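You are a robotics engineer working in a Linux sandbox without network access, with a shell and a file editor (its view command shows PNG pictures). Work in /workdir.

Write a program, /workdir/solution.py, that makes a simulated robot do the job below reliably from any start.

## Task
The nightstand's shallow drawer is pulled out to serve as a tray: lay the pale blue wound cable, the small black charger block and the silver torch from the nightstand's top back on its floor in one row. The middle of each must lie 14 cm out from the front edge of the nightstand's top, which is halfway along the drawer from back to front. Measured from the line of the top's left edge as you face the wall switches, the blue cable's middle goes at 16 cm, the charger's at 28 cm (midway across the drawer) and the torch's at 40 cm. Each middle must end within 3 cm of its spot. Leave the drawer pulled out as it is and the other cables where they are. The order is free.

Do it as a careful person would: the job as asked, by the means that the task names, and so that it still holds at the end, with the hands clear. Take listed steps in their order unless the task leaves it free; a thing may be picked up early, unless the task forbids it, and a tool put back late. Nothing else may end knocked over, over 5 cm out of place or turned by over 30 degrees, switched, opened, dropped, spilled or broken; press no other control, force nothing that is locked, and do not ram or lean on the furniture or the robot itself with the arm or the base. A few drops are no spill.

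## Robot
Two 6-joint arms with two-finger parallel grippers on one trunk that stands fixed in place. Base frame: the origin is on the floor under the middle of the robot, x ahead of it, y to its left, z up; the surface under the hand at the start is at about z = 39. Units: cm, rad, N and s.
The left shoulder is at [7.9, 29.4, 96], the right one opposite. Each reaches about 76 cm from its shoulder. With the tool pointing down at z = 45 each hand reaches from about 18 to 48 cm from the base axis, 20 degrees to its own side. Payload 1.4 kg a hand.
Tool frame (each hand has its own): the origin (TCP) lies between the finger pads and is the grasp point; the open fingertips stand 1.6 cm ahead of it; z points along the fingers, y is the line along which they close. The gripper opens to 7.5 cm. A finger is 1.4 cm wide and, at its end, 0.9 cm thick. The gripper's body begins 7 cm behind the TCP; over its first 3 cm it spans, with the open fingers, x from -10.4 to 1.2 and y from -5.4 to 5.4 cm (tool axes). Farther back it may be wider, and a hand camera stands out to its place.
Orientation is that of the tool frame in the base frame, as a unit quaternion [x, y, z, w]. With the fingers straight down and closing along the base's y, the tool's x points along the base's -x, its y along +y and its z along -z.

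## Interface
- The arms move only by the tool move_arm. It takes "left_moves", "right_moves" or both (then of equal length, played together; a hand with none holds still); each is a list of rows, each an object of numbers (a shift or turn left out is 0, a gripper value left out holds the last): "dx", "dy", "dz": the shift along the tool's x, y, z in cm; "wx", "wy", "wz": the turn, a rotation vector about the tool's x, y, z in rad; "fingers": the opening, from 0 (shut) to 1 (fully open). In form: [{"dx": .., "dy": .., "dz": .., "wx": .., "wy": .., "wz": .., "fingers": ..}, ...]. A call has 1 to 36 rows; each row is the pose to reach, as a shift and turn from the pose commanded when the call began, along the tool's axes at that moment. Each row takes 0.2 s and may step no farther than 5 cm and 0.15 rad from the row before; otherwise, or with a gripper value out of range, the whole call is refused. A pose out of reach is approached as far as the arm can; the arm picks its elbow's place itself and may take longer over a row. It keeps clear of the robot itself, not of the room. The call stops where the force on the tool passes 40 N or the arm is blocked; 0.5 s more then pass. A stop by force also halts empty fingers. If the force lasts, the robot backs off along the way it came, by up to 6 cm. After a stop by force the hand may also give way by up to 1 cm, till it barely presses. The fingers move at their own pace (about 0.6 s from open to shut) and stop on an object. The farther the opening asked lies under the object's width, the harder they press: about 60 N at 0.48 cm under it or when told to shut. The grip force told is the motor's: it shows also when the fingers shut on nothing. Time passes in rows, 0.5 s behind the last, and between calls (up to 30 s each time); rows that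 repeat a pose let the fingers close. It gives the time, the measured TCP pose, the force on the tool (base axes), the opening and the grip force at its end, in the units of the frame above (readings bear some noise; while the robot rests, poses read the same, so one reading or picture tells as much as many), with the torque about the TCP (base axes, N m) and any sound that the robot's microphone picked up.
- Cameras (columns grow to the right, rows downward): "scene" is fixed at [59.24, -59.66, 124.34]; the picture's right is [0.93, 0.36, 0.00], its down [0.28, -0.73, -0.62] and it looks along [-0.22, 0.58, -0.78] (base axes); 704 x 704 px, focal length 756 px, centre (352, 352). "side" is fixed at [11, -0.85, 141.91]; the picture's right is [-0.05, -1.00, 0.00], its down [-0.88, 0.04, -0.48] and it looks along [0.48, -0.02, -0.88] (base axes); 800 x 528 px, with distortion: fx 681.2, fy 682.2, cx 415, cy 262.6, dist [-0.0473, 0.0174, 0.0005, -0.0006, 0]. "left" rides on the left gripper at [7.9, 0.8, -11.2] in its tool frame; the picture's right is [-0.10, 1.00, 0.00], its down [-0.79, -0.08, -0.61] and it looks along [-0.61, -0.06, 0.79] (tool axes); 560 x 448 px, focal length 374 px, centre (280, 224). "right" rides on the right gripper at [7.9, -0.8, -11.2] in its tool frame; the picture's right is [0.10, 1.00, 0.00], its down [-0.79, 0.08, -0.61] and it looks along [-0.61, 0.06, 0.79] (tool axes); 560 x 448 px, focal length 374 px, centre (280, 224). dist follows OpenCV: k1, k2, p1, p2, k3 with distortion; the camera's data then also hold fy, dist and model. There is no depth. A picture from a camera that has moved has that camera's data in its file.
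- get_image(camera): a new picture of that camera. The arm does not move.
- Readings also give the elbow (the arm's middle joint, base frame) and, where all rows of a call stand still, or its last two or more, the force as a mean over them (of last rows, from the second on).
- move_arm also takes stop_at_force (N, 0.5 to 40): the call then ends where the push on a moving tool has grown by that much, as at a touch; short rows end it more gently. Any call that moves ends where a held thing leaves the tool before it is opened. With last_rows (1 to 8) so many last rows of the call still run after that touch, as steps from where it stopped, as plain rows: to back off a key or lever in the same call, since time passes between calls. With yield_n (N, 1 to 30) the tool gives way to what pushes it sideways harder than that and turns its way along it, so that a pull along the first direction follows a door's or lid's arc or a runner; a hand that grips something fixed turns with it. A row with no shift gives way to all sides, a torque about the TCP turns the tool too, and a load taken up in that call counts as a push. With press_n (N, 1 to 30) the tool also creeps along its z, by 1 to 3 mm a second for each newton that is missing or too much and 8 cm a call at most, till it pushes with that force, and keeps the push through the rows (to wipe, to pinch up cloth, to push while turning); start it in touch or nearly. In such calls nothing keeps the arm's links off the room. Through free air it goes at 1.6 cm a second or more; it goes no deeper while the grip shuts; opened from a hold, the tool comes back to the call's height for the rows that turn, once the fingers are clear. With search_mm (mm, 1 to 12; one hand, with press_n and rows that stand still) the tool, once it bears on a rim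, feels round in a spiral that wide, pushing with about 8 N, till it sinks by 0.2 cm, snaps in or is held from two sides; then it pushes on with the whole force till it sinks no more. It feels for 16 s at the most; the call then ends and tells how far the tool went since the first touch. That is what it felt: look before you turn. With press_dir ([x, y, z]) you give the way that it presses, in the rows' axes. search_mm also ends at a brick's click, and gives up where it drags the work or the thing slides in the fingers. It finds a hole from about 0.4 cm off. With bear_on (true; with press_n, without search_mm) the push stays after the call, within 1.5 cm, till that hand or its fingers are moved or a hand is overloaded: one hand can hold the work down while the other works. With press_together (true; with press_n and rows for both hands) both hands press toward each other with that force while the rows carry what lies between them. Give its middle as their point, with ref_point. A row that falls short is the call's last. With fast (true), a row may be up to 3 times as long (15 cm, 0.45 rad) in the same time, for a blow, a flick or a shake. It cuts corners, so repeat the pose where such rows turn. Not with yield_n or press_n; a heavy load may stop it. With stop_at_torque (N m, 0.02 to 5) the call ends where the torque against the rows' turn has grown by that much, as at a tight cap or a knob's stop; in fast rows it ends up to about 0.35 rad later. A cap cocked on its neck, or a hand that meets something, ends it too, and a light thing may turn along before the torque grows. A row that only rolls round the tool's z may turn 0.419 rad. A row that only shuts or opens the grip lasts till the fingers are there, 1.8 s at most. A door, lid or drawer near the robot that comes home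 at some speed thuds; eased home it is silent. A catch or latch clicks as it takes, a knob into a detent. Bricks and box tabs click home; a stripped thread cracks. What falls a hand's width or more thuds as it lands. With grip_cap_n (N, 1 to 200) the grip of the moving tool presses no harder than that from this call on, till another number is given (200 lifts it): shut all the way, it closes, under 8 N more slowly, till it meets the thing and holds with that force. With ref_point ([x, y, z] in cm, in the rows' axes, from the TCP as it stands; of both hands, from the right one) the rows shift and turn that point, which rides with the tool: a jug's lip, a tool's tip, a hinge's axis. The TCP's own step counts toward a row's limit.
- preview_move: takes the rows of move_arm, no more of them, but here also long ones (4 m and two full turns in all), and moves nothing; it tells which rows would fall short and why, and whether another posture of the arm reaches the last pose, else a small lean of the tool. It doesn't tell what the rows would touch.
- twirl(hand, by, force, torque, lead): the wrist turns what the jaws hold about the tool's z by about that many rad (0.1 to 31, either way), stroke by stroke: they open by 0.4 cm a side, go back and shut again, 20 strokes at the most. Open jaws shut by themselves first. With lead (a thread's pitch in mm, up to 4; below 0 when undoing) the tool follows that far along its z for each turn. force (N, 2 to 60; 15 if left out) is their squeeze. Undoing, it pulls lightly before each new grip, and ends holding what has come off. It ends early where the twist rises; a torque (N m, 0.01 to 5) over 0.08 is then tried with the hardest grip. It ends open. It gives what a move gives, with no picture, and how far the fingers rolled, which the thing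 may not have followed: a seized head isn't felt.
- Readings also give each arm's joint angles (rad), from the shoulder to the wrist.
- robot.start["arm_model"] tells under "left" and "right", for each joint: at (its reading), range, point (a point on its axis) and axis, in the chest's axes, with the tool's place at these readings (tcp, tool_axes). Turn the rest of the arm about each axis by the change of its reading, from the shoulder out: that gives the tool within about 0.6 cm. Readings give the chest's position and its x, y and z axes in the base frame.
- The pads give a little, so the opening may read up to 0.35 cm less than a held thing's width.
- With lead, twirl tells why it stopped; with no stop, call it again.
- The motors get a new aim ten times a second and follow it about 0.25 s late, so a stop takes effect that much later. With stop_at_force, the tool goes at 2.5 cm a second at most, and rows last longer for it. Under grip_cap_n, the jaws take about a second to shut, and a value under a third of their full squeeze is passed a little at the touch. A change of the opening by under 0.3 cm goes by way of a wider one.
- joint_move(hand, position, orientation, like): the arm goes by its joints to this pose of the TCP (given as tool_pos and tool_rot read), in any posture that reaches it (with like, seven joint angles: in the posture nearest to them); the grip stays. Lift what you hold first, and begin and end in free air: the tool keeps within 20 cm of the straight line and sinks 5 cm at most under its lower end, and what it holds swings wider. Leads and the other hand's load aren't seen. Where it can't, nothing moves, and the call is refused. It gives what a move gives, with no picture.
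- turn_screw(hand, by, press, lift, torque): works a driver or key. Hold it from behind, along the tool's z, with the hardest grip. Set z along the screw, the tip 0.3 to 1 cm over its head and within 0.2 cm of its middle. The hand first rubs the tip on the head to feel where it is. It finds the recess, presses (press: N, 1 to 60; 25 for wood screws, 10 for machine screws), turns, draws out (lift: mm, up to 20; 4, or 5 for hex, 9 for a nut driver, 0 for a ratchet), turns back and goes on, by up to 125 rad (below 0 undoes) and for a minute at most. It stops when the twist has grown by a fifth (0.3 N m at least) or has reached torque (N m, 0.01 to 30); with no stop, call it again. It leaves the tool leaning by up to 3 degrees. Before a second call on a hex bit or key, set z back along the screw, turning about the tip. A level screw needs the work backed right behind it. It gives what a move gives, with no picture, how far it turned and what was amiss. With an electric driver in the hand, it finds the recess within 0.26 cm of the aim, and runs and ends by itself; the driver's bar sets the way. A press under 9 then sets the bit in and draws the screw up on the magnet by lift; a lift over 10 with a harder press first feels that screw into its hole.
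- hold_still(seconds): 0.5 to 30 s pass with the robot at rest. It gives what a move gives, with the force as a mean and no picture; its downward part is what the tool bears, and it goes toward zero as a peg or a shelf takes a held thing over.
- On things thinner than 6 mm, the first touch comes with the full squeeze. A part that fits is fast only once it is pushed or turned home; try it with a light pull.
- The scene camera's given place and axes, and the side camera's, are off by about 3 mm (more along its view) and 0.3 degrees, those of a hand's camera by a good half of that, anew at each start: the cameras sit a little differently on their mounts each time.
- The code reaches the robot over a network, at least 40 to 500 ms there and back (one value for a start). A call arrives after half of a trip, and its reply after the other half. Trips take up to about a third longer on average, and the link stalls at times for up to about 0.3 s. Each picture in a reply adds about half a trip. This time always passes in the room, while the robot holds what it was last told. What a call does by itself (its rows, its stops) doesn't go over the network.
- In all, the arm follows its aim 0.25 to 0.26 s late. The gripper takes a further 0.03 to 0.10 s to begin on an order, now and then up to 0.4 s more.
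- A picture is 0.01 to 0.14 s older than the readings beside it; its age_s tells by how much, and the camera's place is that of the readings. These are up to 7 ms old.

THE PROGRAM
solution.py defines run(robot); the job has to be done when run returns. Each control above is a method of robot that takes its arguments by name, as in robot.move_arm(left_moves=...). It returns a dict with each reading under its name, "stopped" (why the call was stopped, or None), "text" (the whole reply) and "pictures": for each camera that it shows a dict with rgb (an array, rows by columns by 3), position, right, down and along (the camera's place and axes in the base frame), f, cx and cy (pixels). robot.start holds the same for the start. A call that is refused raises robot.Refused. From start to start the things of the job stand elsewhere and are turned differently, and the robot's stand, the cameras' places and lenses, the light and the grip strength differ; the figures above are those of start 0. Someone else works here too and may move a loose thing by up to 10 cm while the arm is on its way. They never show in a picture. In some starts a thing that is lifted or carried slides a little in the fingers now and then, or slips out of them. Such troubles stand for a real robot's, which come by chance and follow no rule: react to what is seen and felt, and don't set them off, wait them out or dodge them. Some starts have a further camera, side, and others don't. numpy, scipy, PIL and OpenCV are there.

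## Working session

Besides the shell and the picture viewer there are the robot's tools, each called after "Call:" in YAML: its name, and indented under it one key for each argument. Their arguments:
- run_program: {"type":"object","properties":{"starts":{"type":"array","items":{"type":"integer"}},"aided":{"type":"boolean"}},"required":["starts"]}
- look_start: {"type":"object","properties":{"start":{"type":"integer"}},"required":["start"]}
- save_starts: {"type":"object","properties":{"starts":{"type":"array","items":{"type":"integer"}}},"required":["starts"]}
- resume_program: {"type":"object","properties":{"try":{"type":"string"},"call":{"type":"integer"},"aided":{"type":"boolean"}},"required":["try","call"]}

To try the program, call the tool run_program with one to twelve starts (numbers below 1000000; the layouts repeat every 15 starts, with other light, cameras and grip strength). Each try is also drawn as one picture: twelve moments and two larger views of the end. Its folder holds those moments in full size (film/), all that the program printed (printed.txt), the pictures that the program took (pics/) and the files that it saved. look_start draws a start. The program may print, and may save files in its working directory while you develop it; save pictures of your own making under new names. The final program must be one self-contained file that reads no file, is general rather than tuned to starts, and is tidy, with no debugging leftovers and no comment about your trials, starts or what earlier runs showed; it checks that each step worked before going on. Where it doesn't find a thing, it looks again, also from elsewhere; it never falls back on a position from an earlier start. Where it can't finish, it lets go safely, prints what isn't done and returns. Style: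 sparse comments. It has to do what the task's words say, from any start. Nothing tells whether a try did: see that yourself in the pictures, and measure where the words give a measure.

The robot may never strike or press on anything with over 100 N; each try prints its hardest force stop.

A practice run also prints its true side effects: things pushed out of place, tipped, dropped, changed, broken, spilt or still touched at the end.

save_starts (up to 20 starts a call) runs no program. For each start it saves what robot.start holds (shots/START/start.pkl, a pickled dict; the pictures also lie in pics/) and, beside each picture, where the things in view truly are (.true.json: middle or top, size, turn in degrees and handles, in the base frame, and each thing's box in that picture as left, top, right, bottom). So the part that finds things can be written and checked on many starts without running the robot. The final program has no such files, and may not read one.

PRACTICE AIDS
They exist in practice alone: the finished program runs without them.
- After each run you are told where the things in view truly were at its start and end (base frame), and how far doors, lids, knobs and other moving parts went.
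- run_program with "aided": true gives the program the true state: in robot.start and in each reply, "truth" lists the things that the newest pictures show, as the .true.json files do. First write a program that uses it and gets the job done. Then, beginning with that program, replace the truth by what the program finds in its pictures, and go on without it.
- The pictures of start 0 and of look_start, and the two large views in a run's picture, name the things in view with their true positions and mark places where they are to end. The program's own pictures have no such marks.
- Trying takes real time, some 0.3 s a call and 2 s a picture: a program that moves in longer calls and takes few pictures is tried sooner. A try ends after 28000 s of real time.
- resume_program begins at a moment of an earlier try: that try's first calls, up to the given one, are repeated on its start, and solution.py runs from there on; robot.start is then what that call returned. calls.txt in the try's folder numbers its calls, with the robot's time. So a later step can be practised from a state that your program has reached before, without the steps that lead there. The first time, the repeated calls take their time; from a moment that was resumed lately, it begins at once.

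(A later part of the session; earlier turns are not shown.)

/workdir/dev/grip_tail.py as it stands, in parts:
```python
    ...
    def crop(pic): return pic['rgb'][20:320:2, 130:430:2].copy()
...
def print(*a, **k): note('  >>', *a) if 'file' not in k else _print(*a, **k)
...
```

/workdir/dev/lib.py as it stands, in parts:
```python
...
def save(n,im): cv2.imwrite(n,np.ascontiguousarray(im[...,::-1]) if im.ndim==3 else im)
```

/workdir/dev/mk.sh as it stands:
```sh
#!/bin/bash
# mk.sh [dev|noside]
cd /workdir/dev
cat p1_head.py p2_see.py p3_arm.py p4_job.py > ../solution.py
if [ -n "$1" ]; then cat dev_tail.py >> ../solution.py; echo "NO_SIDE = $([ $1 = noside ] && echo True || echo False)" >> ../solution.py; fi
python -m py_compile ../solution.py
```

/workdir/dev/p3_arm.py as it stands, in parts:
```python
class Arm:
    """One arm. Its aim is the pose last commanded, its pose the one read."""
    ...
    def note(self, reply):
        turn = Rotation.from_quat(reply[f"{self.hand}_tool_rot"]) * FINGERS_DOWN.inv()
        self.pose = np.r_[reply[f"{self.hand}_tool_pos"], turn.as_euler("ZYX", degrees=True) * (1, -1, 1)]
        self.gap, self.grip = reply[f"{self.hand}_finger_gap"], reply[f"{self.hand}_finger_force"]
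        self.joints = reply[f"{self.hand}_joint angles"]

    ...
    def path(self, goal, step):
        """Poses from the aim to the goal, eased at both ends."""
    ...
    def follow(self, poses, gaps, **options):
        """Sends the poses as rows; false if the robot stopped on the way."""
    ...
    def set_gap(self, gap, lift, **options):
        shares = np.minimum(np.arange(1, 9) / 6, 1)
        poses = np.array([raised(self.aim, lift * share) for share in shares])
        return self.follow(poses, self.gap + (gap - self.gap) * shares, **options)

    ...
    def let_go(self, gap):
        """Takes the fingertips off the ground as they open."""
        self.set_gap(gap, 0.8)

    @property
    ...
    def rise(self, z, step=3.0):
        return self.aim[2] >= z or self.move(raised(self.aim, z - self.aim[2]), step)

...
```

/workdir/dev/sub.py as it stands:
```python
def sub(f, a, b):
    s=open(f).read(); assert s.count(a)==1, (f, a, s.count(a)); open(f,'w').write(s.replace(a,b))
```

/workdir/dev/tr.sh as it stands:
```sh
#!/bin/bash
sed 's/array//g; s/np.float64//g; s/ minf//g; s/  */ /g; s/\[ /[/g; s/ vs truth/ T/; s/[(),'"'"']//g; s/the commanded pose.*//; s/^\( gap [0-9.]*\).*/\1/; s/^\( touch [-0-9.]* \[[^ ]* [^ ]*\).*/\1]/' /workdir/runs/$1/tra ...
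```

```bash
cd /workdir; cat dev/p2_see.py
```

```text
WOODWORK = [block(*TOP, 20.0, TOP_Z), block(*PANEL, 37.8, PANEL_Z), block(*LEFT_SIDE, 38.0, SIDE_Z),
            block(*RIGHT_SIDE, 38.0, SIDE_Z), block(*FLOOR, 38.0, FLOOR_Z), block(43.0, 45.0, -42.7, 28.7, 20.0, 124.0)]
DRAWER_MOUTH = np.array([(x, y, z) for x, z in ((FLOOR[0], PANEL_Z), (FLOOR[1], SIDE_Z)) for y in FLOOR[2:]])
FINGER = np.vstack([block(-0.8, 0.8, -0.15, 0.95, 0.0, 1.8), block(-10.4, 1.3, -0.15, 2.3, -7.0, -5.0)])
PALM = block(-10.4, 1.6, -5.6, 5.6, -10.0, -6.6)
LEAST_MATCH = {"torch": 0.6, "cable": 0.45, "charger": 0.6}
PRONGS = np.array([[(x, y, 1.15) for x in (1.8, 2.1, 2.4, 2.7) for y in (-0.7, -0.55, 0.55, 0.7)]])


def ramp(values, low, high):
    return np.clip((values - low) / (high - low), 0, 1)


def blurred(image, sigma):
    return cv2.GaussianBlur(image, (0, 0), sigma)


def grown(mask, radius):
    size = 2 * round(radius) + 1
    return cv2.dilate(mask.astype(np.uint8), cv2.getStructuringElement(cv2.MORPH_ELLIPSE, (size, size)))


def filled(outlines, shape):
    mask = np.zeros(shape, np.uint8)
    for outline in outlines:
        cv2.fillConvexPoly(mask, np.rint(outline * 16).astype(np.int32), 1, cv2.LINE_8, 4)
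    return mask


def climb(score, start, steps):
    """The highest score near start, and the parameters that give it."""
    simplex = start + np.vstack([np.zeros(len(start)), np.diag(steps)])
    best = optimize.minimize(lambda p: -score(p), start, method="Nelder-Mead",
                             options=dict(initial_simplex=simplex, xatol=0.05, fatol=np.inf, maxfev=200))
    return -best.fun, best.x


def highest(results):
    return max(results, key=lambda result: result[0])


def peaks(scores, count, spacing):
    found = np.argwhere(scores == ndimage.maximum_filter(scores, spacing))
    return found[np.argsort(-scores[tuple(found.T)])[:count]]


def surface(stand, height):
    """The map's cells as points at that height over the top and the drawer's floor."""
    return stand.to_base(np.dstack([MAP, np.where(ON_TOP, TOP_Z, FLOOR_Z) + height]))


class View:
    """A picture with its camera, and how much each pixel looks like wood or like one of the things."""

    def __init__(self, picture, arm=None):
        self.position = np.array(picture["position"], float)
        self.axes = np.array([picture[key] for key in ("right", "down", "along")], float)
        self.given, self.agreement = (self.position, self.axes), 0.0
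        self.focal = np.array([picture["f"], picture.get("fy", picture["f"])])
        self.centre = np.array([picture["cx"], picture["cy"]]) - 0.5
        self.distortion = picture.get("dist", [0.0] * 5)
        red, green, blue = cv2.split(np.log(blurred(picture["rgb"].astype(np.float32), 0.7) + 6))
        plain = red - green <= max(0.25, np.percentile(red - green, 10))
        redness = red - green - np.median((red - green)[plain])
        self.wood = ramp(redness, 0.17, 0.35)
        wooden = self.wood >= self.wood.max()
        tint = blue - red - np.median((blue - red)[plain])
        bluish = ramp(tint, 0.09, 0.2)
        light = green - np.median(red[wooden])
        shade = np.minimum(ndimage.uniform_filter((red - np.median(red[wooden])) * wooden, 41)
                           / (ndimage.uniform_filter(wooden * 1.0, 41) + 0.01), 0).astype(np.float32)
        self.looks = {"cable": (1 - self.wood) * bluish,
                      "torch": (1 - self.wood) * (1 - bluish) * ramp(light - shade, -0.25, 0.15),
                      "charger": (1 - self.wood) * (1 - bluish) * ramp(light - 2 * tint, 0.3, 0.0)}
        self.free = np.ones_like(self.wood)
        self.pivot, self.play, self.slack = self.position, 0.4, 0.25
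        if arm:
            finger = FINGER + (0, arm.gap / 2, 0)
            parts = [rotation(arm.pose).apply(part) + arm.pose[:3] for part in (finger, finger * (1, -1, 1), PALM)]
            self.free -= self.silhouette(parts)
            self.pivot, self.play, self.slack = arm.pose[:3], 3.0, 0.75
            mirrored = redness / max(np.median(redness[wooden]), 0.5)  # from near, the torch's flanks mirror the wood
            self.looks["torch"] = ramp(mirrored, 0.75, 0.45) * (1 - bluish) * ramp(light - shade, -0.5, -0.1)
        self.shows = {TOP_Z: self.free, FLOOR_Z: self.free}

    def project(self, points):
        p = (points - self.position) @ self.axes.T
        depth = np.maximum(p[..., 2], 0.5)
        x, y = p[..., 0] / depth, p[..., 1] / depth
        k1, k2, p1, p2, k3 = self.distortion
        r = np.minimum(x * x + y * y, 1.2)
        gain = 1 + r * (k1 + r * (k2 + r * k3))
        bent = [x * gain + 2 * p1 * x * y + p2 * (r + 2 * x * x), y * gain + p1 * (r + 2 * y * y) + 2 * p2 * x * y]
        return np.clip(np.stack(bent, -1) * self.focal + self.centre, -30000, 30000).astype(np.float32)

    def scale(self, point):
        return self.focal[0] / max((point - self.position) @ self.axes[2], 8.0)

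    def sample(self, image, points, corner=(0, 0)):
        return cv2.remap(image, self.project(points) - np.float32(corner), None, cv2.INTER_LINEAR)

    def outlines(self, parts):
        return [cv2.convexHull(self.project(part))[:, 0] for part in parts]

    def silhouette(self, parts):
        return filled(self.outlines(parts), self.wood.shape)

    def woodwork(self, stand):
        return self.silhouette([stand.to_base(part) for part in WOODWORK])

    def edges(self, sigma):
        """Weights that add up highest over a silhouette that covers the wood and runs along its rim."""
        around = blurred(self.wood * self.free, sigma) / (blurred(self.free, sigma) + 1e-3)
        return ((self.wood - around) / sigma + 0.03 * (around > 0.95)) * self.free

    def align(self, stand, marks=None):
        """Turns the camera within its play till it sees the nightstand, and the marks on it, where they are."""
        position, axes = self.given

        def fit(angles, edges):
            turn = Rotation.from_rotvec(angles @ axes, degrees=True)
            self.position, self.axes = self.pivot + turn.apply(position - self.pivot), turn.apply(axes)
            score = (edges[0] * self.woodwork(stand)).sum() - 4 * (angles @ angles) / self.play**2
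            if marks is not None and len(marks):
                score -= self.sample(edges[0], marks[None]).sum() * (CELL * self.scale(marks.mean(0))) ** 2
            return score

        grid = np.linspace(-2, 2, 9) * self.play
        self.agreement, best = search(fit, [self], grid, grid, 3 + 2 * self.play)
        fit(best, [self.wood])
        top = self.silhouette([stand.to_base(WOODWORK[0])])
        mouth = self.silhouette([stand.to_base(DRAWER_MOUTH)])
        lid = self.silhouette([stand.to_base(block(*TOP, TOP_Z, TOP_Z))])
        self.shows = {TOP_Z: self.free * (top | self.woodwork(stand)), FLOOR_Z: self.free * (mouth > lid)}
        return self

    def mapped(self, image, stand, height):
        """The image laid onto the map, with zero where the surface is out of sight."""
        points = surface(stand, height)
        on_top, on_floor = (self.sample(image * self.shows[z], points) for z in (TOP_Z, FLOOR_Z))
        return on_top * within(MAP, TOP) + on_floor * within(MAP, FLOOR)

    def match(self, name, place, shown, close_up=False):
        """Up to 1 where, of the pixels shown, the thing's silhouette has its colour and the rim round it has not."""
        outlines = self.outlines([place.to_base(part) for part in SHAPES[name]])
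        rim = max(round(0.8 * self.scale(place.to_base([0, 0, 1]))), 2)
        corners = np.vstack(outlines)
        low = np.maximum(corners.min(0).astype(int) - rim, 0)
        high = np.minimum(corners.max(0).astype(int) + rim + 2, self.wood.shape[::-1])
        if (high <= low).any():
            return 0.0
        window = np.s_[low[1]:high[1], low[0]:high[0]]
        shown, look = shown[window], self.looks[name][window]
        body = filled([outline - low for outline in outlines], shown.shape)
        inside, around = body * shown, (cv2.blur(body * 255, (2 * rim + 1,) * 2) * (1 - body)) * shown
        whole = max(body.sum(), 1 if close_up else 0.7 * sum(map(cv2.contourArea, outlines)))
        contrast = (inside * look).sum() / (inside.sum() + 1) - (around * look).sum() / (around.sum() + 1)
        if name == "charger":
            contrast += 0.1 * self.sample(1 - self.wood[window], place.to_base(PRONGS), low).mean()
        return max(contrast, 0.0) * min(1.3 * inside.sum() / whole, 1.0)


def search(fit, views, xs, ys, sigma):
    """The three parameters at which fit(parameters, edges of the views) is highest: first on a grid, then finely."""
    coarse, fine = ([view.edges(s) for view in views] for s in (sigma, 3))
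    scores = np.array([[fit(np.array([x, y, 0.0]), coarse) for y in ys] for x in xs])
    steps = np.full(3, xs[1] - xs[0])
    results = []
    for i, j in peaks(scores, 3, 3):
        _, rough = climb(lambda p: fit(p, coarse), np.array([xs[i], ys[j], 0.0]), steps)
        results.append(climb(lambda p: fit(p, fine), rough, steps / 3))
    return highest(results)


def fit_stand(views, xs, ys):
    def fit(p, edges):
        return sum((edge * view.woodwork(Frame(p[:2], p[2]))).sum() for view, edge in zip(views, edges))

    return search(fit, views, xs, ys, 8)[1]


def find_stand(fixed, moving):
    """Where the nightstand stands: roughly by all views together, then by each fixed camera. None if unseen."""
    views, xs, ys = fixed + moving, np.arange(38, 67, 1.5), np.arange(-15, 15.5, 1.5)
    rough, near = fit_stand(views, xs, ys), np.linspace(-3, 3, 5)
    fits = [fit_stand([view], rough[0] + near, rough[1] + near) for view in fixed]
    guesses = [np.mean([p for p in fits if np.linalg.norm((p - rough)[:2]) < 5] or [rough], axis=0)]
    if moving:  # the hands' views may mislead till they are aligned, and so may a single fixed one
        guesses += [rough, fit_stand(fixed, xs, ys)]
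    stand = max((Frame(p[:2], p[2]) for p in guesses), key=lambda at: sum(view.align(at).agreement for view in views))
    seen = any(((view.wood - 0.3) * view.woodwork(stand)).sum() > 0 for view in views)
    return stand if seen else None


def candidates(view, stand, name):
    """The likeliest places of the thing, by its footprint against the view laid onto the top and onto the floor."""
    yaws, kernels, found = np.arange(0, 180, 15), [], []
    for yaw in yaws:
        parts = [turned(part[:, :2], yaw)[:, ::-1].astype(np.float32) / CELL + 42 for part in SHAPES[name]]
        body = filled([cv2.convexHull(part)[:, 0] for part in parts], (85, 85))
        rim = grown(body, 5) - grown(body, 2)
        kernels.append(body / body.sum() - rim / rim.sum())
    for level, ground in ((TOP_Z, TOP), (FLOOR_Z, WHOLE_FLOOR)):
        points = stand.to_base(np.dstack([MAP, np.full(ON_TOP.shape, level + 1.3)]))
        look = view.sample(view.looks[name] * view.shows[level], points) * within(MAP, ground)
        scores = [cv2.filter2D(look, -1, kernel, borderType=cv2.BORDER_CONSTANT) for kernel in kernels]
        best, which = np.max(scores, 0), np.argmax(scores, 0)
        found += [(best[i, j], Frame(stand.to_base(MAP[i, j]), stand.yaw + yaws[which[i, j]], level))
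                  for i, j in peaks(best, 2, 25)]
    return [place for score, place in sorted(found, key=lambda guess: -guess[0])[:2] if score > 0.2]


def ways_round(name, place):
    """The place, and the same turned on the spot in the ways that leave its outline much alike."""
    corners = np.vstack(SHAPES[name])[:, :2]
    pivot = (corners.min(0) + corners.max(0)) / 2
    return [Frame(place.to_base(pivot) - turned(pivot, place.yaw + turn), place.yaw + turn, place.z)
            for turn in range(0, 360, 90 if name == "charger" else 180)]


def own_match(view, name, place):
    """The best match close by the place, which an error in the view's alignment does not spoil."""
    # At the top's edge, only the flank that stands out past the wood tells head from tail.
    shown = view.free if place.z == TOP_Z else view.shows[FLOOR_Z]

    def score(p):
        near = Frame(place.xy + p[:2], place.yaw + 10 * p[2], place.z)
        return view.match(name, near, shown) - p**2 @ (0.02, 0.02, 0.05)

    return climb(score, np.zeros(3), [0.5, 0.5, 0.4])[0]


def find_thing(views, stand, name, least_match, others, likely_yaw):
    """Where the thing lies, or None if no view shows it well enough. Others is a map of what else is in the drawer."""
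    def matches(place):
        return [view.match(name, place, view.shows[place.z]) for view in views]

    def own_matches(place):
        return np.sort([own_match(view, name, place) for view in views])

    def doubt(place):
        return 0.15 * others[cells(stand.from_base(place.xy))]

    def fitted(start):
        _, p = climb(lambda p: sum(matches(Frame(p[:2], 10 * p[2], start.z))),
                     np.r_[start.xy, start.yaw / 10], [0.6, 0.6, 1.0])
        return Frame(p[:2], wrap(10 * p[2]), start.z)

    def merit(place):
        expected = likely_yaw is not None and abs(wrap(place.yaw - likely_yaw)) < 45
        return np.mean(own_matches(place) ** 2) + 0.06 * expected

    guesses = [guess for view in views for guess in candidates(view, stand, name)]
    fits = sorted((fitted(start) for guess in guesses for start in ways_round(name, guess)),
                  key=lambda place: -sum(matches(place)))
    places = [max(map(fitted, ways_round(name, place)), key=merit) for i, place in enumerate(fits)
              if not any(place.z == better.z and np.linalg.norm(place.xy - better.xy) < 3 for better in fits[:i])]
    best = max(places, key=lambda place: (own_matches(place) - doubt(place))[-2:].sum(), default=None)
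    return best if best and max(matches(best)) - doubt(best) > least_match else None


def sight(view, name, place, least_match):
    """Where a hand's camera sees the thing that is expected at the place, or None if it is not near there."""
    def shifted(p):
        return Frame(place.xy + p[:2], place.yaw + 10 * p[2], place.z + p[3])

    def score(p):
        doubt = (p[:2] @ p[:2]) / 1.5**2 + (p[2] / 2) ** 2 + (p[3] / 0.7) ** 2
        return view.match(name, shifted(p), view.free, close_up=True) - 0.012 * doubt

    grid = [np.array([x, y, 0, 0]) for x in np.arange(-3, 3.1, 1.5) for y in np.arange(-3, 3.1, 1.5)]
    value, best = climb(score, max(grid, key=score), [0.6, 0.6, 0.8, 0.4])
    return shifted(best) if value > least_match else None


def clutter(views, stand, name=None, place=None):
    """The map's cells that no view shows to be bare wood, leaving out the thing named."""
    taken = np.zeros(ON_TOP.shape, bool)
    for height in (0.3, 1.4):
        layer = within(MAP, TOP, 0.8) | within(MAP, FLOOR, 0.8)
        ground = layer.copy()
        for view in views:
            bare = view.wood
            if name:
                own = view.silhouette([place.to_base(part) for part in SHAPES[name]])
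                bare = np.maximum(bare, grown(own, (0.8 + view.slack) * view.scale(place.to_base([0, 0, 1]))))
            layer &= grown(ground & (view.mapped(bare, stand, height) < 0.5), view.slack / CELL) > 0
        taken |= layer
    return taken


def landmarks(views, stand):
    """Points on the small loose things that the views show."""
    taken = clutter(views, stand)
    wide = grown(grown(~taken, 3.0 / CELL) == 0, 4.0 / CELL) > 0
    inner = within(MAP, TOP, 3.0) | within(MAP, FLOOR, 3.0)
    return surface(stand, 0.9)[taken & inner & ~wide]
```

```bash
cd /workdir/dev; cat sub.py; python - <<'E'
from sub import sub
sub('p3_arm.py', '''        """Takes the fingertips off the ground as they open."""
        self.set_gap(gap, 0.8)
''', '''        """Eases the fingertips off the ground, lest they drag the drawer along as they open."""
        resting = self.pose[2]
        for _ in range(4):
            if self.pose[2] < resting + 0.06:
                self.rise(self.aim[2] + 0.3)
        self.set_gap(gap, 0.7)
''')
E
cat >> dev_tail.py <<'E'
_let_go = Arm.let_go
def let_go(self, gap):
    z0, a0 = self.pose[2], self.aim[2]
    _sg = self.set_gap
    def sg(*a, **k):
        note('  gap0 eased', round(self.pose[2] - z0, 2), round(self.aim[2] - a0, 2)); r = _sg(*a, **k)
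        note('  gap1 opened', round(self.pose[2] - z0, 2)); return r
    self.set_gap = sg
    try: _let_go(self, gap)
    finally: del self.set_gap
Arm.let_go = let_go
E
./mk.sh dev; grep -n "def let_go" -A8 ../solution.py | head -30
```

```text
def sub(f, a, b):
    s=open(f).read(); assert s.count(a)==1, (f, a, s.count(a)); open(f,'w').write(s.replace(a,b))
818:    def let_go(self, gap):
819-        """Eases the fingertips off the ground, lest they drag the drawer along as they open."""
820-        resting = self.pose[2]
821-        for _ in range(4):
822-            if self.pose[2] < resting + 0.06:
823-                self.rise(self.aim[2] + 0.3)
824-        self.set_gap(gap, 0.7)
825-
826-    @property
--
1099:def let_go(self, gap):
1100-    z0, a0 = self.pose[2], self.aim[2]
1101-    _sg = self.set_gap
1102-    def sg(*a, **k):
1103-        note('  gap0 eased', round(self.pose[2] - z0, 2), round(self.aim[2] - a0, 2)); r = _sg(*a, **k)
1104-        note('  gap1 opened', round(self.pose[2] - z0, 2)); return r
1105-    self.set_gap = sg
1106-    try: _let_go(self, gap)
1107-    finally: del self.set_gap
```

Call:
run_program:
  starts: [150010,160000,135010,150009]
  aided: true

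```text
start 150010: the program ran to its end; ended at 263 s after 177 calls; force stops 0; side effects: none; picture: runs/076_start150010/film.png
truly, at the start (base frame, cm): charger middle [56.7, 7.0, 53.1], turned -90.0 degrees; nightstand drawer top [38.0, 0.0, 39.0], turned -90.0 degrees; torch middle [69.7, -26.1, 54.2], turned 0.0 degrees; wound cable middle [57.4, 19.6, 52.9], turned -10.0 degrees; wound cable middle [60.4, -7.1, 53.4], turned -139.0 degrees; small plug middle [61.8, 0.3, 52.3], turned 123.0 degrees; nightstand drawer middle [40.0, 0.0, 41.9], slid to 30.0 (shut 0.0, open 30.0); wound cable middle [46.8, -17.9, 40.1], turned -90.0 degrees
truly, at the end (base frame, cm): charger middle [37.7, 0.1, 40.1], turned -142.0 degrees; nightstand drawer top [38.0, 0.0, 39.0], turned -90.0 degrees; torch middle [36.6, -11.1, 41.1], turned 36.0 degrees; wound cable middle [37.7, 12.4, 39.9], turned 40.0 degrees; handset cord middle [12.2, -63.3, 55.9]; star key middle [32.3, -63.4, 58.5], slid to -0.0 (shut 0.0, open 0.2); zero key middle [32.3, -65.6, 58.5], slid to -0.0 (shut 0.0, open 0.2); hash key middle [32.3, -67.8, 58.5], slid to -0.0 (shut 0.0, open 0.2); seven key middle [34.7, -63.4, 58.5], slid to -0.0 (shut 0.0, open 0.2); eight key middle [34.7, -65.6, 58.5], slid to -0.0 (shut 0.0, open 0.2); handset middle [36.4, -57.7, 60.6], turned -90.0 degrees; nine key middle [34.7, -67.8, 58.5], slid to -0.0 (shut 0.0, open 0.2); four key middle [37.1, -63.4, 58.5], slid to -0.0 (shut 0.0, open 0.2); five key middle [37.1, -65.6, 58.5], slid to -0.0 (shut 0.0, open 0.2); six key middle [37.1, -67.8, 58.5], slid to -0.0 (shut 0.0, open 0.2)
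truly, parts that move: nightstand drawer slides from 0 (shut) to 300 (open) mm: 300 at the start, 300 to 300 on the way, 300 at the end; star key slides from 0 (shut) to 2 (open) mm: -0 at the start, -0 to -0 on the way, -0 at the end; zero key slides from 0 (shut) to 2 (open) mm: -0 at the start, -0 to -0 on the way, -0 at the end; hash key slides from 0 (shut) to 2 (open) mm: -0 at the start, -0 to -0 on the way, -0 at the end; seven key slides from 0 (shut) to 2 (open) mm: -0 at the start, -0 to -0 on the way, -0 at the end; eight key slides from 0 (shut) to 2 (open) mm: -0 at the start, -0 to -0 on the way, -0 at the end; nine key slides from 0 (shut) to 2 (open) mm: -0 at the start, -0 to -0 on the way, -0 at the end; four key slides from 0 (shut) to 2 (open) mm: -0 at the start, -0 to -0 on the way, -0 at the end
The right arm was stopped: stopped in row 16 (right hand): the held thing left the tool; the commanded pose is now the measured one
Done: the torch lies 1.4 cm from its spot.
Done: the cable lies 0.3 cm from its spot.
Done: the charger lies 0.5 cm from its spot.

start 160000: the program ran to its end; ended at 366 s after 233 calls; force stops 0; side effects: none; picture: runs/076_start160000/film.png
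truly, at the start (base frame, cm): charger middle [56.7, 7.0, 53.1], turned -90.0 degrees; nightstand drawer top [38.0, 0.0, 39.0], turned -90.0 degrees; torch middle [69.7, -26.1, 54.2], turned 0.0 degrees; wound cable middle [57.4, 19.6, 52.9], turned -10.0 degrees; wound cable middle [60.4, -7.1, 53.4], turned -139.0 degrees; small plug middle [61.8, 0.3, 52.3], turned 123.0 degrees; wound cable middle [46.8, -17.9, 40.1], turned -90.0 degrees; nightstand drawer middle [40.0, 0.0, 41.9], slid to 30.0 (shut 0.0, open 30.0); wide plug middle [73.3, -13.2, 52.4], turned -171.0 degrees
truly, at the end (base frame, cm): charger middle [37.1, 0.3, 40.1], turned -141.0 degrees; nightstand drawer top [38.0, 0.0, 39.0], turned -90.0 degrees; torch middle [38.7, -11.4, 41.2], turned 27.0 degrees; wound cable middle [38.2, 12.0, 39.9], turned 24.0 degrees; handset cord middle [12.2, -63.3, 55.9]
truly, parts that move: nightstand drawer slides from 0 (shut) to 300 (open) mm: 300 at the start, 300 to 300 on the way, 300 at the end; night light switch turns from -4 (shut) to 4 (open) degrees: -4.5 at the start, -4.5 to -4.5 on the way, -4.5 at the end; window bed lamp switch turns from -4 (shut) to 4 (open) degrees: -4.5 at the start, -4.5 to -4.5 on the way, -4.5 at the end; wall bed lamp switch turns from -4 (shut) to 4 (open) degrees: -4.5 at the start, -4.5 to -4.5 on the way, -4.5 at the end; room light switch turns from -4 (shut) to 4 (open) degrees: 4.5 at the start, 4.5 to 4.5 on the way, 4.5 at the end; nightstand drawer ring turns from 0 (shut) to 100 (open) degrees: 0 at the start, 0 to 0 on the way, 0 at the end; hall light switch turns from -4 (shut) to 4 (open) degrees: 4.5 at the start, 4.5 to 4.5 on the way, 4.5 at the end
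The torch does not lie as the survey showed.
Done: the torch lies 1.1 cm from its spot.
Done: the cable lies 0.2 cm from its spot.
Done: the charger lies 1.1 cm from its spot.

start 135010: the program ran to its end; ended at 333 s after 185 calls; force stops 0; side effects: none; picture: runs/076_start135010/film.png
truly, at the start (base frame, cm): charger middle [56.7, 7.0, 53.1], turned -90.0 degrees; nightstand drawer top [38.0, 0.0, 39.0], turned -90.0 degrees; torch middle [69.7, -26.1, 54.2], turned 0.0 degrees; wound cable middle [57.4, 19.6, 52.9], turned -10.0 degrees; wound cable middle [60.4, -7.1, 53.4], turned -139.0 degrees; small plug middle [61.8, 0.3, 52.3], turned 123.0 degrees; nightstand drawer middle [40.0, 0.0, 41.9], slid to 30.0 (shut 0.0, open 30.0); wound cable middle [46.8, -17.9, 40.1], turned -90.0 degrees; handset middle [36.4, -57.7, 60.6], turned -90.0 degrees
truly, at the end (base frame, cm): charger middle [37.0, 0.4, 40.1], turned -139.0 degrees; nightstand drawer top [38.1, 0.0, 39.0], turned -90.0 degrees; torch middle [38.7, -11.4, 41.2], turned 28.0 degrees; wound cable middle [37.6, 12.4, 39.9], turned 19.0 degrees; handset cord middle [12.2, -63.3, 55.9]; star key middle [32.3, -63.4, 58.5], slid to -0.0 (shut 0.0, open 0.2); zero key middle [32.3, -65.6, 58.5], slid to -0.0 (shut 0.0, open 0.2); hash key middle [32.3, -67.8, 58.5], slid to -0.0 (shut 0.0, open 0.2); seven key middle [34.7, -63.4, 58.5], slid to -0.0 (shut 0.0, open 0.2); eight key middle [34.7, -65.6, 58.5], slid to -0.0 (shut 0.0, open 0.2); handset middle [36.4, -57.7, 60.6], turned -90.0 degrees; nine key middle [34.7, -67.8, 58.5], slid to -0.0 (shut 0.0, open 0.2); four key middle [37.1, -63.4, 58.5], slid to -0.0 (shut 0.0, open 0.2); five key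 middle [37.1, -65.6, 58.5], slid to -0.0 (shut 0.0, open 0.2); six key middle [37.1, -67.8, 58.5], slid to -0.0 (shut 0.0, open 0.2)
truly, parts that move: nightstand drawer slides from 0 (shut) to 300 (open) mm: 300 at the start, 299.1 to 300 on the way, 299.1 at the end; star key slides from 0 (shut) to 2 (open) mm: -0 at the start, -0 to -0 on the way, -0 at the end; zero key slides from 0 (shut) to 2 (open) mm: -0 at the start, -0 to -0 on the way, -0 at the end; hash key slides from 0 (shut) to 2 (open) mm: -0 at the start, -0 to -0 on the way, -0 at the end; seven key slides from 0 (shut) to 2 (open) mm: -0 at the start, -0 to -0 on the way, -0 at the end; eight key slides from 0 (shut) to 2 (open) mm: -0 at the start, -0 to -0 on the way, -0 at the end; nine key slides from 0 (shut) to 2 (open) mm: -0 at the start, -0 to -0 on the way, -0 at the end; four key slides from 0 (shut) to 2 (open) mm: -0 at the start, -0 to -0 on the way, -0 at the end
Done: the torch lies 0.8 cm from its spot.
Done: the cable lies 0.4 cm from its spot.
Done: the charger lies 0.8 cm from its spot.

start 150009: the program ran to its end; ended at 405 s after 290 calls; force stops 0; side effects: hank was pushed out of place; picture: runs/076_start150009/film.png
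truly, at the start (base frame, cm): charger middle [56.7, 12.0, 53.1], turned -90.0 degrees; nightstand drawer top [38.0, 5.0, 39.0], turned -90.0 degrees; torch middle [62.3, -11.5, 54.2], turned 0.0 degrees; wound cable middle [58.7, 20.9, 52.9], turned 130.0 degrees; wound cable middle [60.4, -2.1, 53.4], turned -139.0 degrees; wound cable middle [46.8, -12.9, 40.1], turned -90.0 degrees; small plug middle [61.8, 5.3, 52.3], turned 123.0 degrees; nightstand drawer middle [40.0, 5.0, 41.9], slid to 30.0 (shut 0.0, open 30.0); nightstand drawer ring middle [20.8, 5.0, 43.5], turned to 0.0 degrees (shut 0.0, open 100.0); wide plug middle [73.3, -8.2, 52.4], turned -171.0 degrees; handset middle [36.4, -52.7, 60.6], turned -90.0 degrees
truly, at the end (base frame, cm): charger middle [36.9, 5.6, 40.1], turned -143.0 degrees; nightstand drawer top [38.0, 5.0, 39.0], turned -90.0 degrees; torch middle [36.6, -8.1, 40.9], turned -158.0 degrees; wound cable middle [37.7, 18.1, 39.9], turned 142.0 degrees; handset cord middle [12.2, -58.3, 55.9]; hash key middle [32.3, -62.8, 58.5], slid to -0.0 (shut 0.0, open 0.2); zero key middle [32.3, -60.6, 58.5], slid to -0.0 (shut 0.0, open 0.2); star key middle [32.3, -58.4, 58.5], slid to -0.0 (shut 0.0, open 0.2); nine key middle [34.7, -62.8, 58.5], slid to -0.0 (shut 0.0, open 0.2); eight key middle [34.7, -60.6, 58.5], slid to -0.0 (shut 0.0, open 0.2); seven key middle [34.7, -58.4, 58.5], slid to -0.0 (shut 0.0, open 0.2)
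truly, parts that move: nightstand drawer slides from 0 (shut) to 300 (open) mm: 300 at the start, 299.9 to 300 on the way, 299.9 at the end; nightstand drawer ring turns from 0 (shut) to 100 (open) degrees: 0 at the start, 0 to 0 on the way, 0 at the end; hash key slides from 0 (shut) to 2 (open) mm: -0 at the start, -0 to -0 on the way, -0 at the end; zero key slides from 0 (shut) to 2 (open) mm: -0 at the start, -0 to -0 on the way, -0 at the end; star key slides from 0 (shut) to 2 (open) mm: -0 at the start, -0 to -0 on the way, -0 at the end; nine key slides from 0 (shut) to 2 (open) mm: -0 at the start, -0 to -0 on the way, -0 at the end; eight key slides from 0 (shut) to 2 (open) mm: -0 at the start, -0 to -0 on the way, -0 at the end; seven key slides from 0 (shut) to 2 (open) mm: -0 at the start, -0 to -0 on the way, -0 at the end
The fingers got no firm hold of the torch.
The right arm was stopped: stopped in row 10 (right hand): the held thing left the tool; the commanded pose is now the measured one
The left arm was stopped: stopped in row 2 (left hand): the held thing left the tool; the commanded pose is now the measured one
Done: the torch lies 1.4 cm from its spot.
Done: the cable lies 1.3 cm from its spot.
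Done: the charger lies 1.4 cm from its spot.
```

```bash
cd /workdir/dev; ./tr.sh 076_start150009; echo; ./tr.sh 076_start150010
```

```text
#2 survey torch [62.5 -11.4]1 e0.2/1 cable [58.8 20.9]128 e0.1/-2 charg [57. 12.3]1 e0.5/1 D [38.0 5.0 39.0]
 plan torch r [59.9 -11.4 54.4 0.7 32.  7. ] 5.8 [36.4 -0.9 41.4 50.7] 13 #3 sight [-0.6 0.1] -5 -0.8 T [-0.4 0.2] -4; #4 sight [0.1 0.2] 0 -0.8 T [-0.3 0.4] -4; touch -0.83 [0.4 0.3]; gap 2.85; carry 2.46 z 56;
 >> The fingers got no firm hold of the torch. gap0 eased 0.06 0.3; gap 5.74; gap1 opened 0.85;
#6 survey torch [60.4 -10.9]8 e0.1/3 cable [58.8 20.9]127 e0.1/-3 charg [57.1 12.3]-0 e0.4/-0 D [38.0 5.0 39.0]
 plan torch r [56.9 -11.4 54.5 7.5 24.  7. ] 6.6 [35.6 -3.6 41.5 47.5] 12 #7 sight [-0.7 -0.1] -5 -0.6 T [-0.7 -0.2] -2; #8 sight [-0.2 0.1] 0 -0.6 T [-0.9 -0. ] -2; touch -0.68 [0.2 0.]; gap 2.85; carry 2.83 z 55; carry 2.83 z 59;
 >> The right arm was stopped: stopped in row 10 right hand: the held thing left the tool;  carry 0.01 z 61; gap0 eased 0.16 0.9; gap 6.66; gap1 opened 0.76;
#10 survey torch [35.7 -3.9]170 m3.9 e0.6/3 cable [58.8 21. ]126 e0.1/-4 charg [57. 12.3]0 e0.4/0 D [38.0 5.0 39.0]
 plan torch r [38.3 -4.3 41.4 -9.8 12.  7. ] 6.6 [39.8 -6.  41.4 20.2] 5 #11 sight [-0.6 -0.1] -3 -0.4 T [-0.6 0.5] 0; #12 sight [0.  0.2] 0 -0.5 T [-0.6 0.7] 1; touch -0.28 [0.2 0.2]; gap 2.89; carry 2.84 z 43; carry 2.84 z 46; carry 2.84 z 47; touch -0.1 [0. 0.1]; gap0 eased 0.06 0.9; gap 6.61; gap1 opened 1.18;
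#14 survey torch [36.8 -7.6]-155 m1.4 e0.6/3 cable [58.8 20.9]127 e0.1/-3 charg [57.1 12.2]-1 e0.5/-1 D [38.0 5.0 39.0]
 plan cable l [59.1 19.8 54.  -40.8 28.  0. ] 7.5 [39.2 17.2 41.  39.2] 4
 plan charger l [56.1 12.2 54.  -1.  24.  0. ] 6.8 [37.4 5.8 41.  -51. ] 2 #15 sight [0.2 -0.4] 3 -0.1 T [0.6 -0.2] 2; #16 sight [-0.2 0. ] -2 0.0 T [0.5 -0.2] 0; touch -0.05 [0.2 -0.1]; gap 3.5; carry 3.5 z 56; carry 3.5 z 60; carry 3.5 z 60; carry 3.45 z 45; touch 0.14 [-0. -0.]; gap0 eased 0.29 0.9; gap 6.77; gap1 opened 1.05;
#18 survey torch [36.8 -7.5]-155 m1.4 e0.6/3 cable [58.7 21. ]126 e0.1/-4 charg [37.2 6.8]-53 m2.0 e0.5/-2 D [38.0 5.0 39.0]
 plan cable l [59.  19.9 54.  -41.5 28.  0. ] 7.5 [39.2 17.2 41.  38.5] 4
 plan charger l [36.7 7.5 41.  -53.4 12.  0. ] 6.8 [37.6 5.7 41.  -53.4] 0 #19 sight [1.6 -1.1] 4 -0.9 T [1.4 -0.7] 1; #20 sight [0.1 0.1] 0 -0.4 T [1.5 -0.6] 1; touch -0.2 [0.1 -0.1]; gap 3.47; carry 3.47 z 44; touch -0.17 [-0.1 0.]; gap0 eased 0.29 0.9; gap 6.75; gap1 opened 1.06;
#22 survey torch [36.9 -7.5]-154 m1.3 e0.6/4 cable [58.8 20.9]127 e0.1/-3 charg [37. 5.8]-54 m1.3 e0.2/-1 D [38.0 5.0 39.0]
 plan cable l [59.1 19.7 54.  -40.7 28.  0. ] 7.5 [39.2 17.2 41.  39.3] 4 #23 sight [0.3 0.2] -2 0.0 T [0.4 0.3] -5; #24 sight [-0.2 0. ] 2 0.2 T [0.2 0.3] -2; touch -0.06 [0.3 0.]; gap 3.09; carry 3.09 z 56; carry 3.09 z 60; carry 3.09 z 61; carry 3.09 z 45;
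 >> The left arm was stopped: stopped in row 2 left hand: the held thing left the tool;  touch None [0.6 -0.2 1.5 0.6 0.4 -1.3]; gap0 eased 0.14 0.9; gap 7.52; gap1 opened 0.88;
#26 survey torch [36.7 -7.6]-155 m1.6 e0.5/3 cable [37.8 19.1]149 m2.1 e0.2/-3 charg [37. 5.8]-53 m1.3 e0.2/0 D [38.0 5.0 39.0]
 plan cable l [38.9 18.  40.9 -18.9 4.  0. ] 7.5 [39.1 15.9 40.9 -28.9] 0 #27 sight [0.2 -0.3] 3 0.3 T [-0.  -0.2] 0; #28 sight [0.1 -0.1] -2 -0.2 T [0.1 -0.3] -2; touch -0.27 [0. -0.]; gap 3.19; carry 3.19 z 43; touch -0.0 [0.1 -0.1]; gap0 eased 0.15 0.6; gap 7.46; gap1 opened 0.83;
#30 survey torch [36.8 -7.6]-155 m1.4 e0.6/3 cable [37.7 18.3]137 m1.3 e0.2/-5 charg [37. 5.9]-52 m1.4 e0.3/1 D [38.0 5.0 39.0]
 >> Done: the torch lies 1.4 cm from its spot.
 >> Done: the cable lies 1.3 cm from its spot.
 >> Done: the charger lies 1.4 cm from its spot.



#2 survey torch [69.7 -25.8]2 e0.3/2 cable [57.6 19.8]-10 e0.2/0 charg [56.9 7.4]-5 e0.5/-5 D [38.0 0.0 39.0]
 plan torch r [66.1 -26.  54.2 2.3 44.  7. ] 6.6 [36.6 -6.6 41.2 52.3] 16 #3 sight [0.5 -0.4] 0 0.7 T [0.5 -0.1] 2; #4 sight [0.1 0.2] 0 0.6 T [0.7 0.1] 2; touch -0.91 [-0. -0.]; gap 2.84; carry 2.84 z 54; carry 2.84 z 58;
 >> The right arm was stopped: stopped in row 16 right hand: the held thing left the tool;  carry 0.0 z 62; gap0 eased 0.22 0.9; gap 6.55; gap1 opened 0.92;
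#6 survey torch [55.5 -15.4]21 e0.3/3 cable [57.7 19.8]-9 e0.3/1 charg [56.9 7.3]-1 e0.4/-1 D [38.0 0.0 39.0]
 plan torch r [53.3 -16.2 54.  21.2 12.  0. ] 6.6 [36.4 -11.3 41.  41.2] 7 #7 sight [0.3 0.2] 2 0.2 T [0.5 0.2] 5; #8 sight [0.2 0.2] 0 0.2 T [0.7 0.3] 5; touch -0.0 [0.3 -0.]; gap 2.93; carry 2.93 z 56; carry 2.93 z 59; carry 2.93 z 61; carry 2.93 z 45; touch 0.08 [0.1 0.1]; gap0 eased 0.15 0.9; gap 6.55; gap1 opened 1.12;
#10 survey torch [36.9 -10.9]40 m1.5 e0.4/4 cable [57.6 19.8]-9 e0.3/1 charg [56.9 7.3]-1 e0.3/-1 D [38.0 0.0 39.0]
 plan cable l [56.1 20.4 54.  3.2 20.  0. ] 7.5 [36.9 11.4 41.  53.2] 3
 plan charger l [55.8 7.3 54.  -1.  28.  0. ] 6.8 [37.5 1.1 41.  -51. ] 3 #11 sight [-0.1 -0. ] 1 -0.8 T [0.1 0.3] 0; #12 sight [0.1 -0.1] 0 -0.6 T [0.1 0.2] 0; touch -0.34 [0.1 -0.1]; gap 3.5; carry 3.5 z 56; carry 3.5 z 60; carry 3.5 z 60; carry 3.5 z 45; touch -0.62 [-0. -0.1]; gap0 eased 0.07 0.6; gap 6.78; gap1 opened 0.85;
#14 survey torch [36.8 -11. ]40 m1.5 e0.3/4 cable [57.6 19.8]-11 e0.3/-1 charg [37.8 0.6]-51 m0.6 e0.5/1 D [38.0 0.0 39.0]
 plan cable l [56.2 20.4 54.  1.5 20.  0. ] 7.5 [36.9 11.4 41.  51.5] 3 #15 sight [-0.8 0.3] 0 -0.2 T [-0.6 0.5] 0; #16 sight [0.3 -0.1] 0 -0.5 T [-0.3 0.4] 0; touch -0.65 [0.3 -0.]; gap 3.16; carry 3.15 z 56; carry 3.15 z 60; carry 3.15 z 61; carry 3.02 z 45; touch -0.33 [0. -0.]; gap0 eased 0.13 0.6; gap 7.5; gap1 opened 0.92;
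#18 survey torch [37. -11.]40 m1.4 e0.4/4 cable [38. 12.4]41 m0.3 e0.3/1 charg [37.8 0.6]-53 m0.5 e0.6/-1 D [38.0 0.0 39.0]
 >> Done: the torch lies 1.4 cm from its spot.
 >> Done: the cable lies 0.3 cm from its spot.
 >> Done: the charger lies 0.5 cm from its spot.
```

View /workdir/runs/076_start150009/film.png

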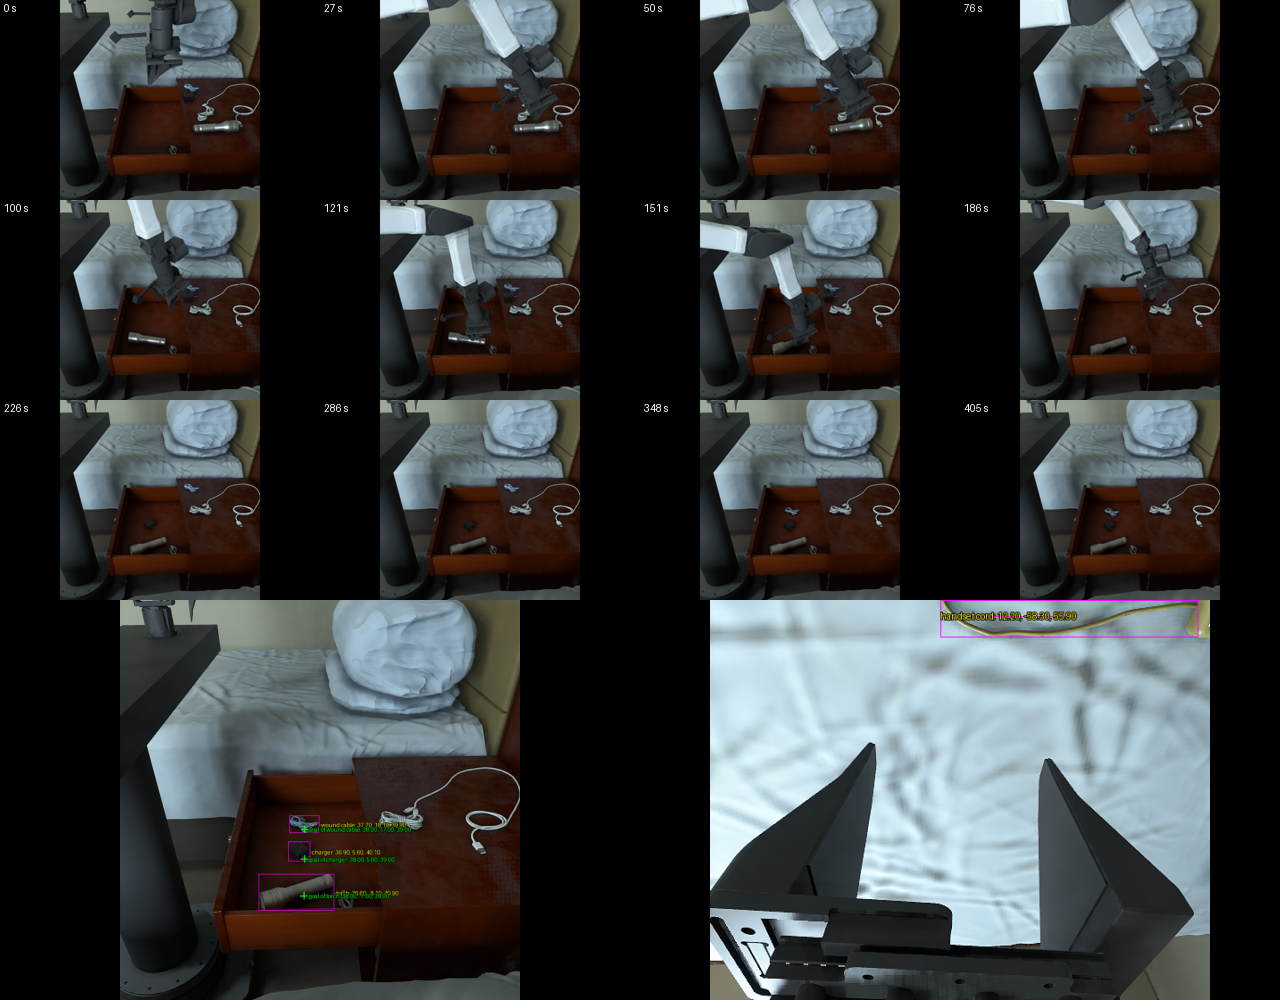

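```bash
cd /workdir/runs/076_start150009; ls film pics | head -60; sed -n 1,75p calls.txt | cut -c1-150
```

```text
film:
00_0s.png
01_27s.png
02_50s.png
03_76s.png
04_100s.png
05_121s.png
06_151s.png
07_186s.png
08_226s.png
09_286s.png
10_348s.png
11_405s.png

pics:
000_left.json
000_left.png
000_right.json
000_right.png
000_scene.json
000_scene.png
000_side.json
000_side.png
006_scene.json
006_scene.png
007_side.json
007_side.png
012_right.json
012_right.png
016_right.json
016_right.png
044_scene.json
044_scene.png
045_side.json
045_side.png
050_right.json
050_right.png
054_right.json
054_right.png
087_scene.json
087_scene.png
088_side.json
088_side.png
093_right.json
093_right.png
097_right.json
097_right.png
139_scene.json
139_scene.png
140_side.json
140_side.png
145_left.json
145_left.png
148_left.json
148_left.png
188_scene.json
188_scene.png
189_side.json
189_side.png
194_left.json
1 1.6 s move_arm
2 3.7 s joint_move
3 5.3 s move_arm
4 7.4 s joint_move
5 7.5 s get_image
6 7.6 s get_image
7 21.4 s joint_move
8 24.3 s move_arm
9 25.3 s move_arm
10 25.3 s get_image
11 26.5 s move_arm
12 27.8 s move_arm
13 27.9 s get_image
14 29.0 s move_arm
15 30.0 s move_arm
16 30.9 s move_arm
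17 31.9 s move_arm
18 32.8 s move_arm
19 33.8 s move_arm
20 34.9 s move_arm
21 35.8 s move_arm
22 36.7 s move_arm
23 37.7 s move_arm
24 38.6 s move_arm
25 39.6 s move_arm
26 40.5 s move_arm
27 41.5 s move_arm
28 44.0 s move_arm
29 45.5 s move_arm
30 46.4 s move_arm
31 48.6 s move_arm
32 49.5 s move_arm
33 50.5 s move_arm
34 53.5 s move_arm
35 55.5 s joint_move
36 55.6 s get_image
37 55.8 s get_image
38 65.6 s joint_move
39 68.5 s move_arm
40 69.5 s move_arm
41 69.5 s get_image
42 70.7 s move_arm
43 72.0 s move_arm
44 72.1 s get_image
45 73.3 s move_arm
46 74.3 s move_arm
47 75.2 s move_arm
48 76.2 s move_arm
49 77.1 s move_arm
50 78.1 s move_arm
51 79.0 s move_arm
52 80.0 s move_arm
53 80.9 s move_arm
54 81.9 s move_arm
55 82.8 s move_arm
56 83.8 s move_arm
57 84.7 s move_arm
58 87.1 s move_arm
59 88.4 s move_arm
60 89.8 s move_arm
61 90.7 s move_arm
62 93.3 s move_arm
63 94.8 s hold_still
64 95.8 s move_arm
65 96.7 s move_arm
66 97.7 s move_arm
67 99.8 s move_arm
68 101.0 s move_arm
69 103.3 s move_arm
70 105.4 s joint_move
71 105.5 s get_image
72 105.6 s get_image
73 113.9 s joint_move
74 116.5 s move_arm
75 118.6 s move_arm
```

```bash
cd /workdir/runs/076_start150009; python - <<'E'
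from PIL import Image
ims=[Image.open(f'pics/{n}.png') for n in ('007_side','045_side','088_side')]
w=Image.new('RGB',(1500,1000))
for i,im in enumerate(ims): w.paste(im.crop((300,60,600,360)).resize((500,500),Image.LANCZOS),(500*i,0))
for i,n in enumerate(('006_scene','044_scene','087_scene')): w.paste(Image.open(f'pics/{n}.png').crop((300,270,704,620)).resize((500,433),Image.LANCZOS),(500*i,500))
w.save('/workdir/dev/hank_a.png')
E
```

```text
(no output)
```

View /workdir/dev/hank_a.png

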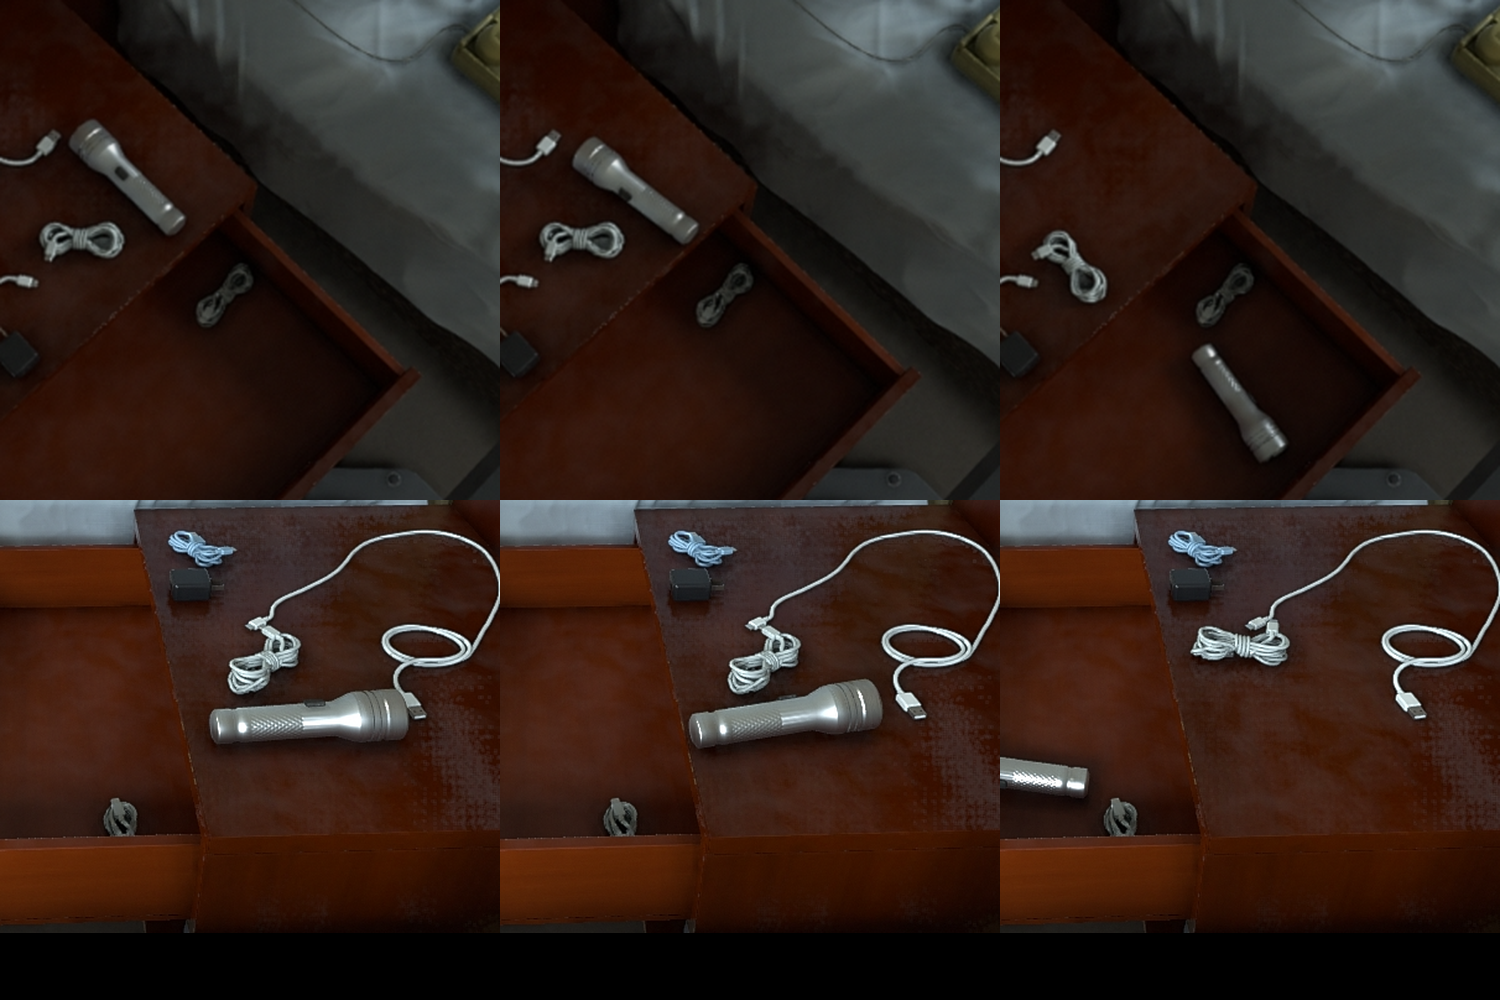

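```bash
cd /workdir/dev; cat p1_head.py p2_see.py p3_arm.py > ../solution.py; cat >> ../solution.py <<'E'

np.set_printoptions(precision=1, suppress=True)
def show(r, tag):
    for t in r.get('truth', []):
        if t['name'] == 'torch' or (t['name'] == 'wound cable' and max(t['size']) == 9.6):
            print(tag, t['name'], {k: t[k] for k in t if k in ('centre', 'yaw', 'tilt', 'size', 'tipped')})
def run(robot):
    arm = Arm(robot, 'right')
    print(arm.pose, arm.gap, arm.grip)
    show(robot.get_image(camera='scene'), 'lifted')
    arm.aim = arm.pose + np.array([0, 0, 0.9, 0, 0, 0])
    goal = np.array([35.6, -3.6, arm.aim[2], 47.5, 24, 7])
    poses = arm.path(goal, 2.5)
    print(len(poses))
    for a, b in ((0, 4), (4, 6), (6, 8), (8, 10), (10, 30)):
        ok = arm.follow(poses[a:b], [])
        print(b, arm.pose, arm.gap, arm.grip)
        show(robot.get_image(camera='scene'), b)
        if not ok: break
E
```

```text
(no output)
```

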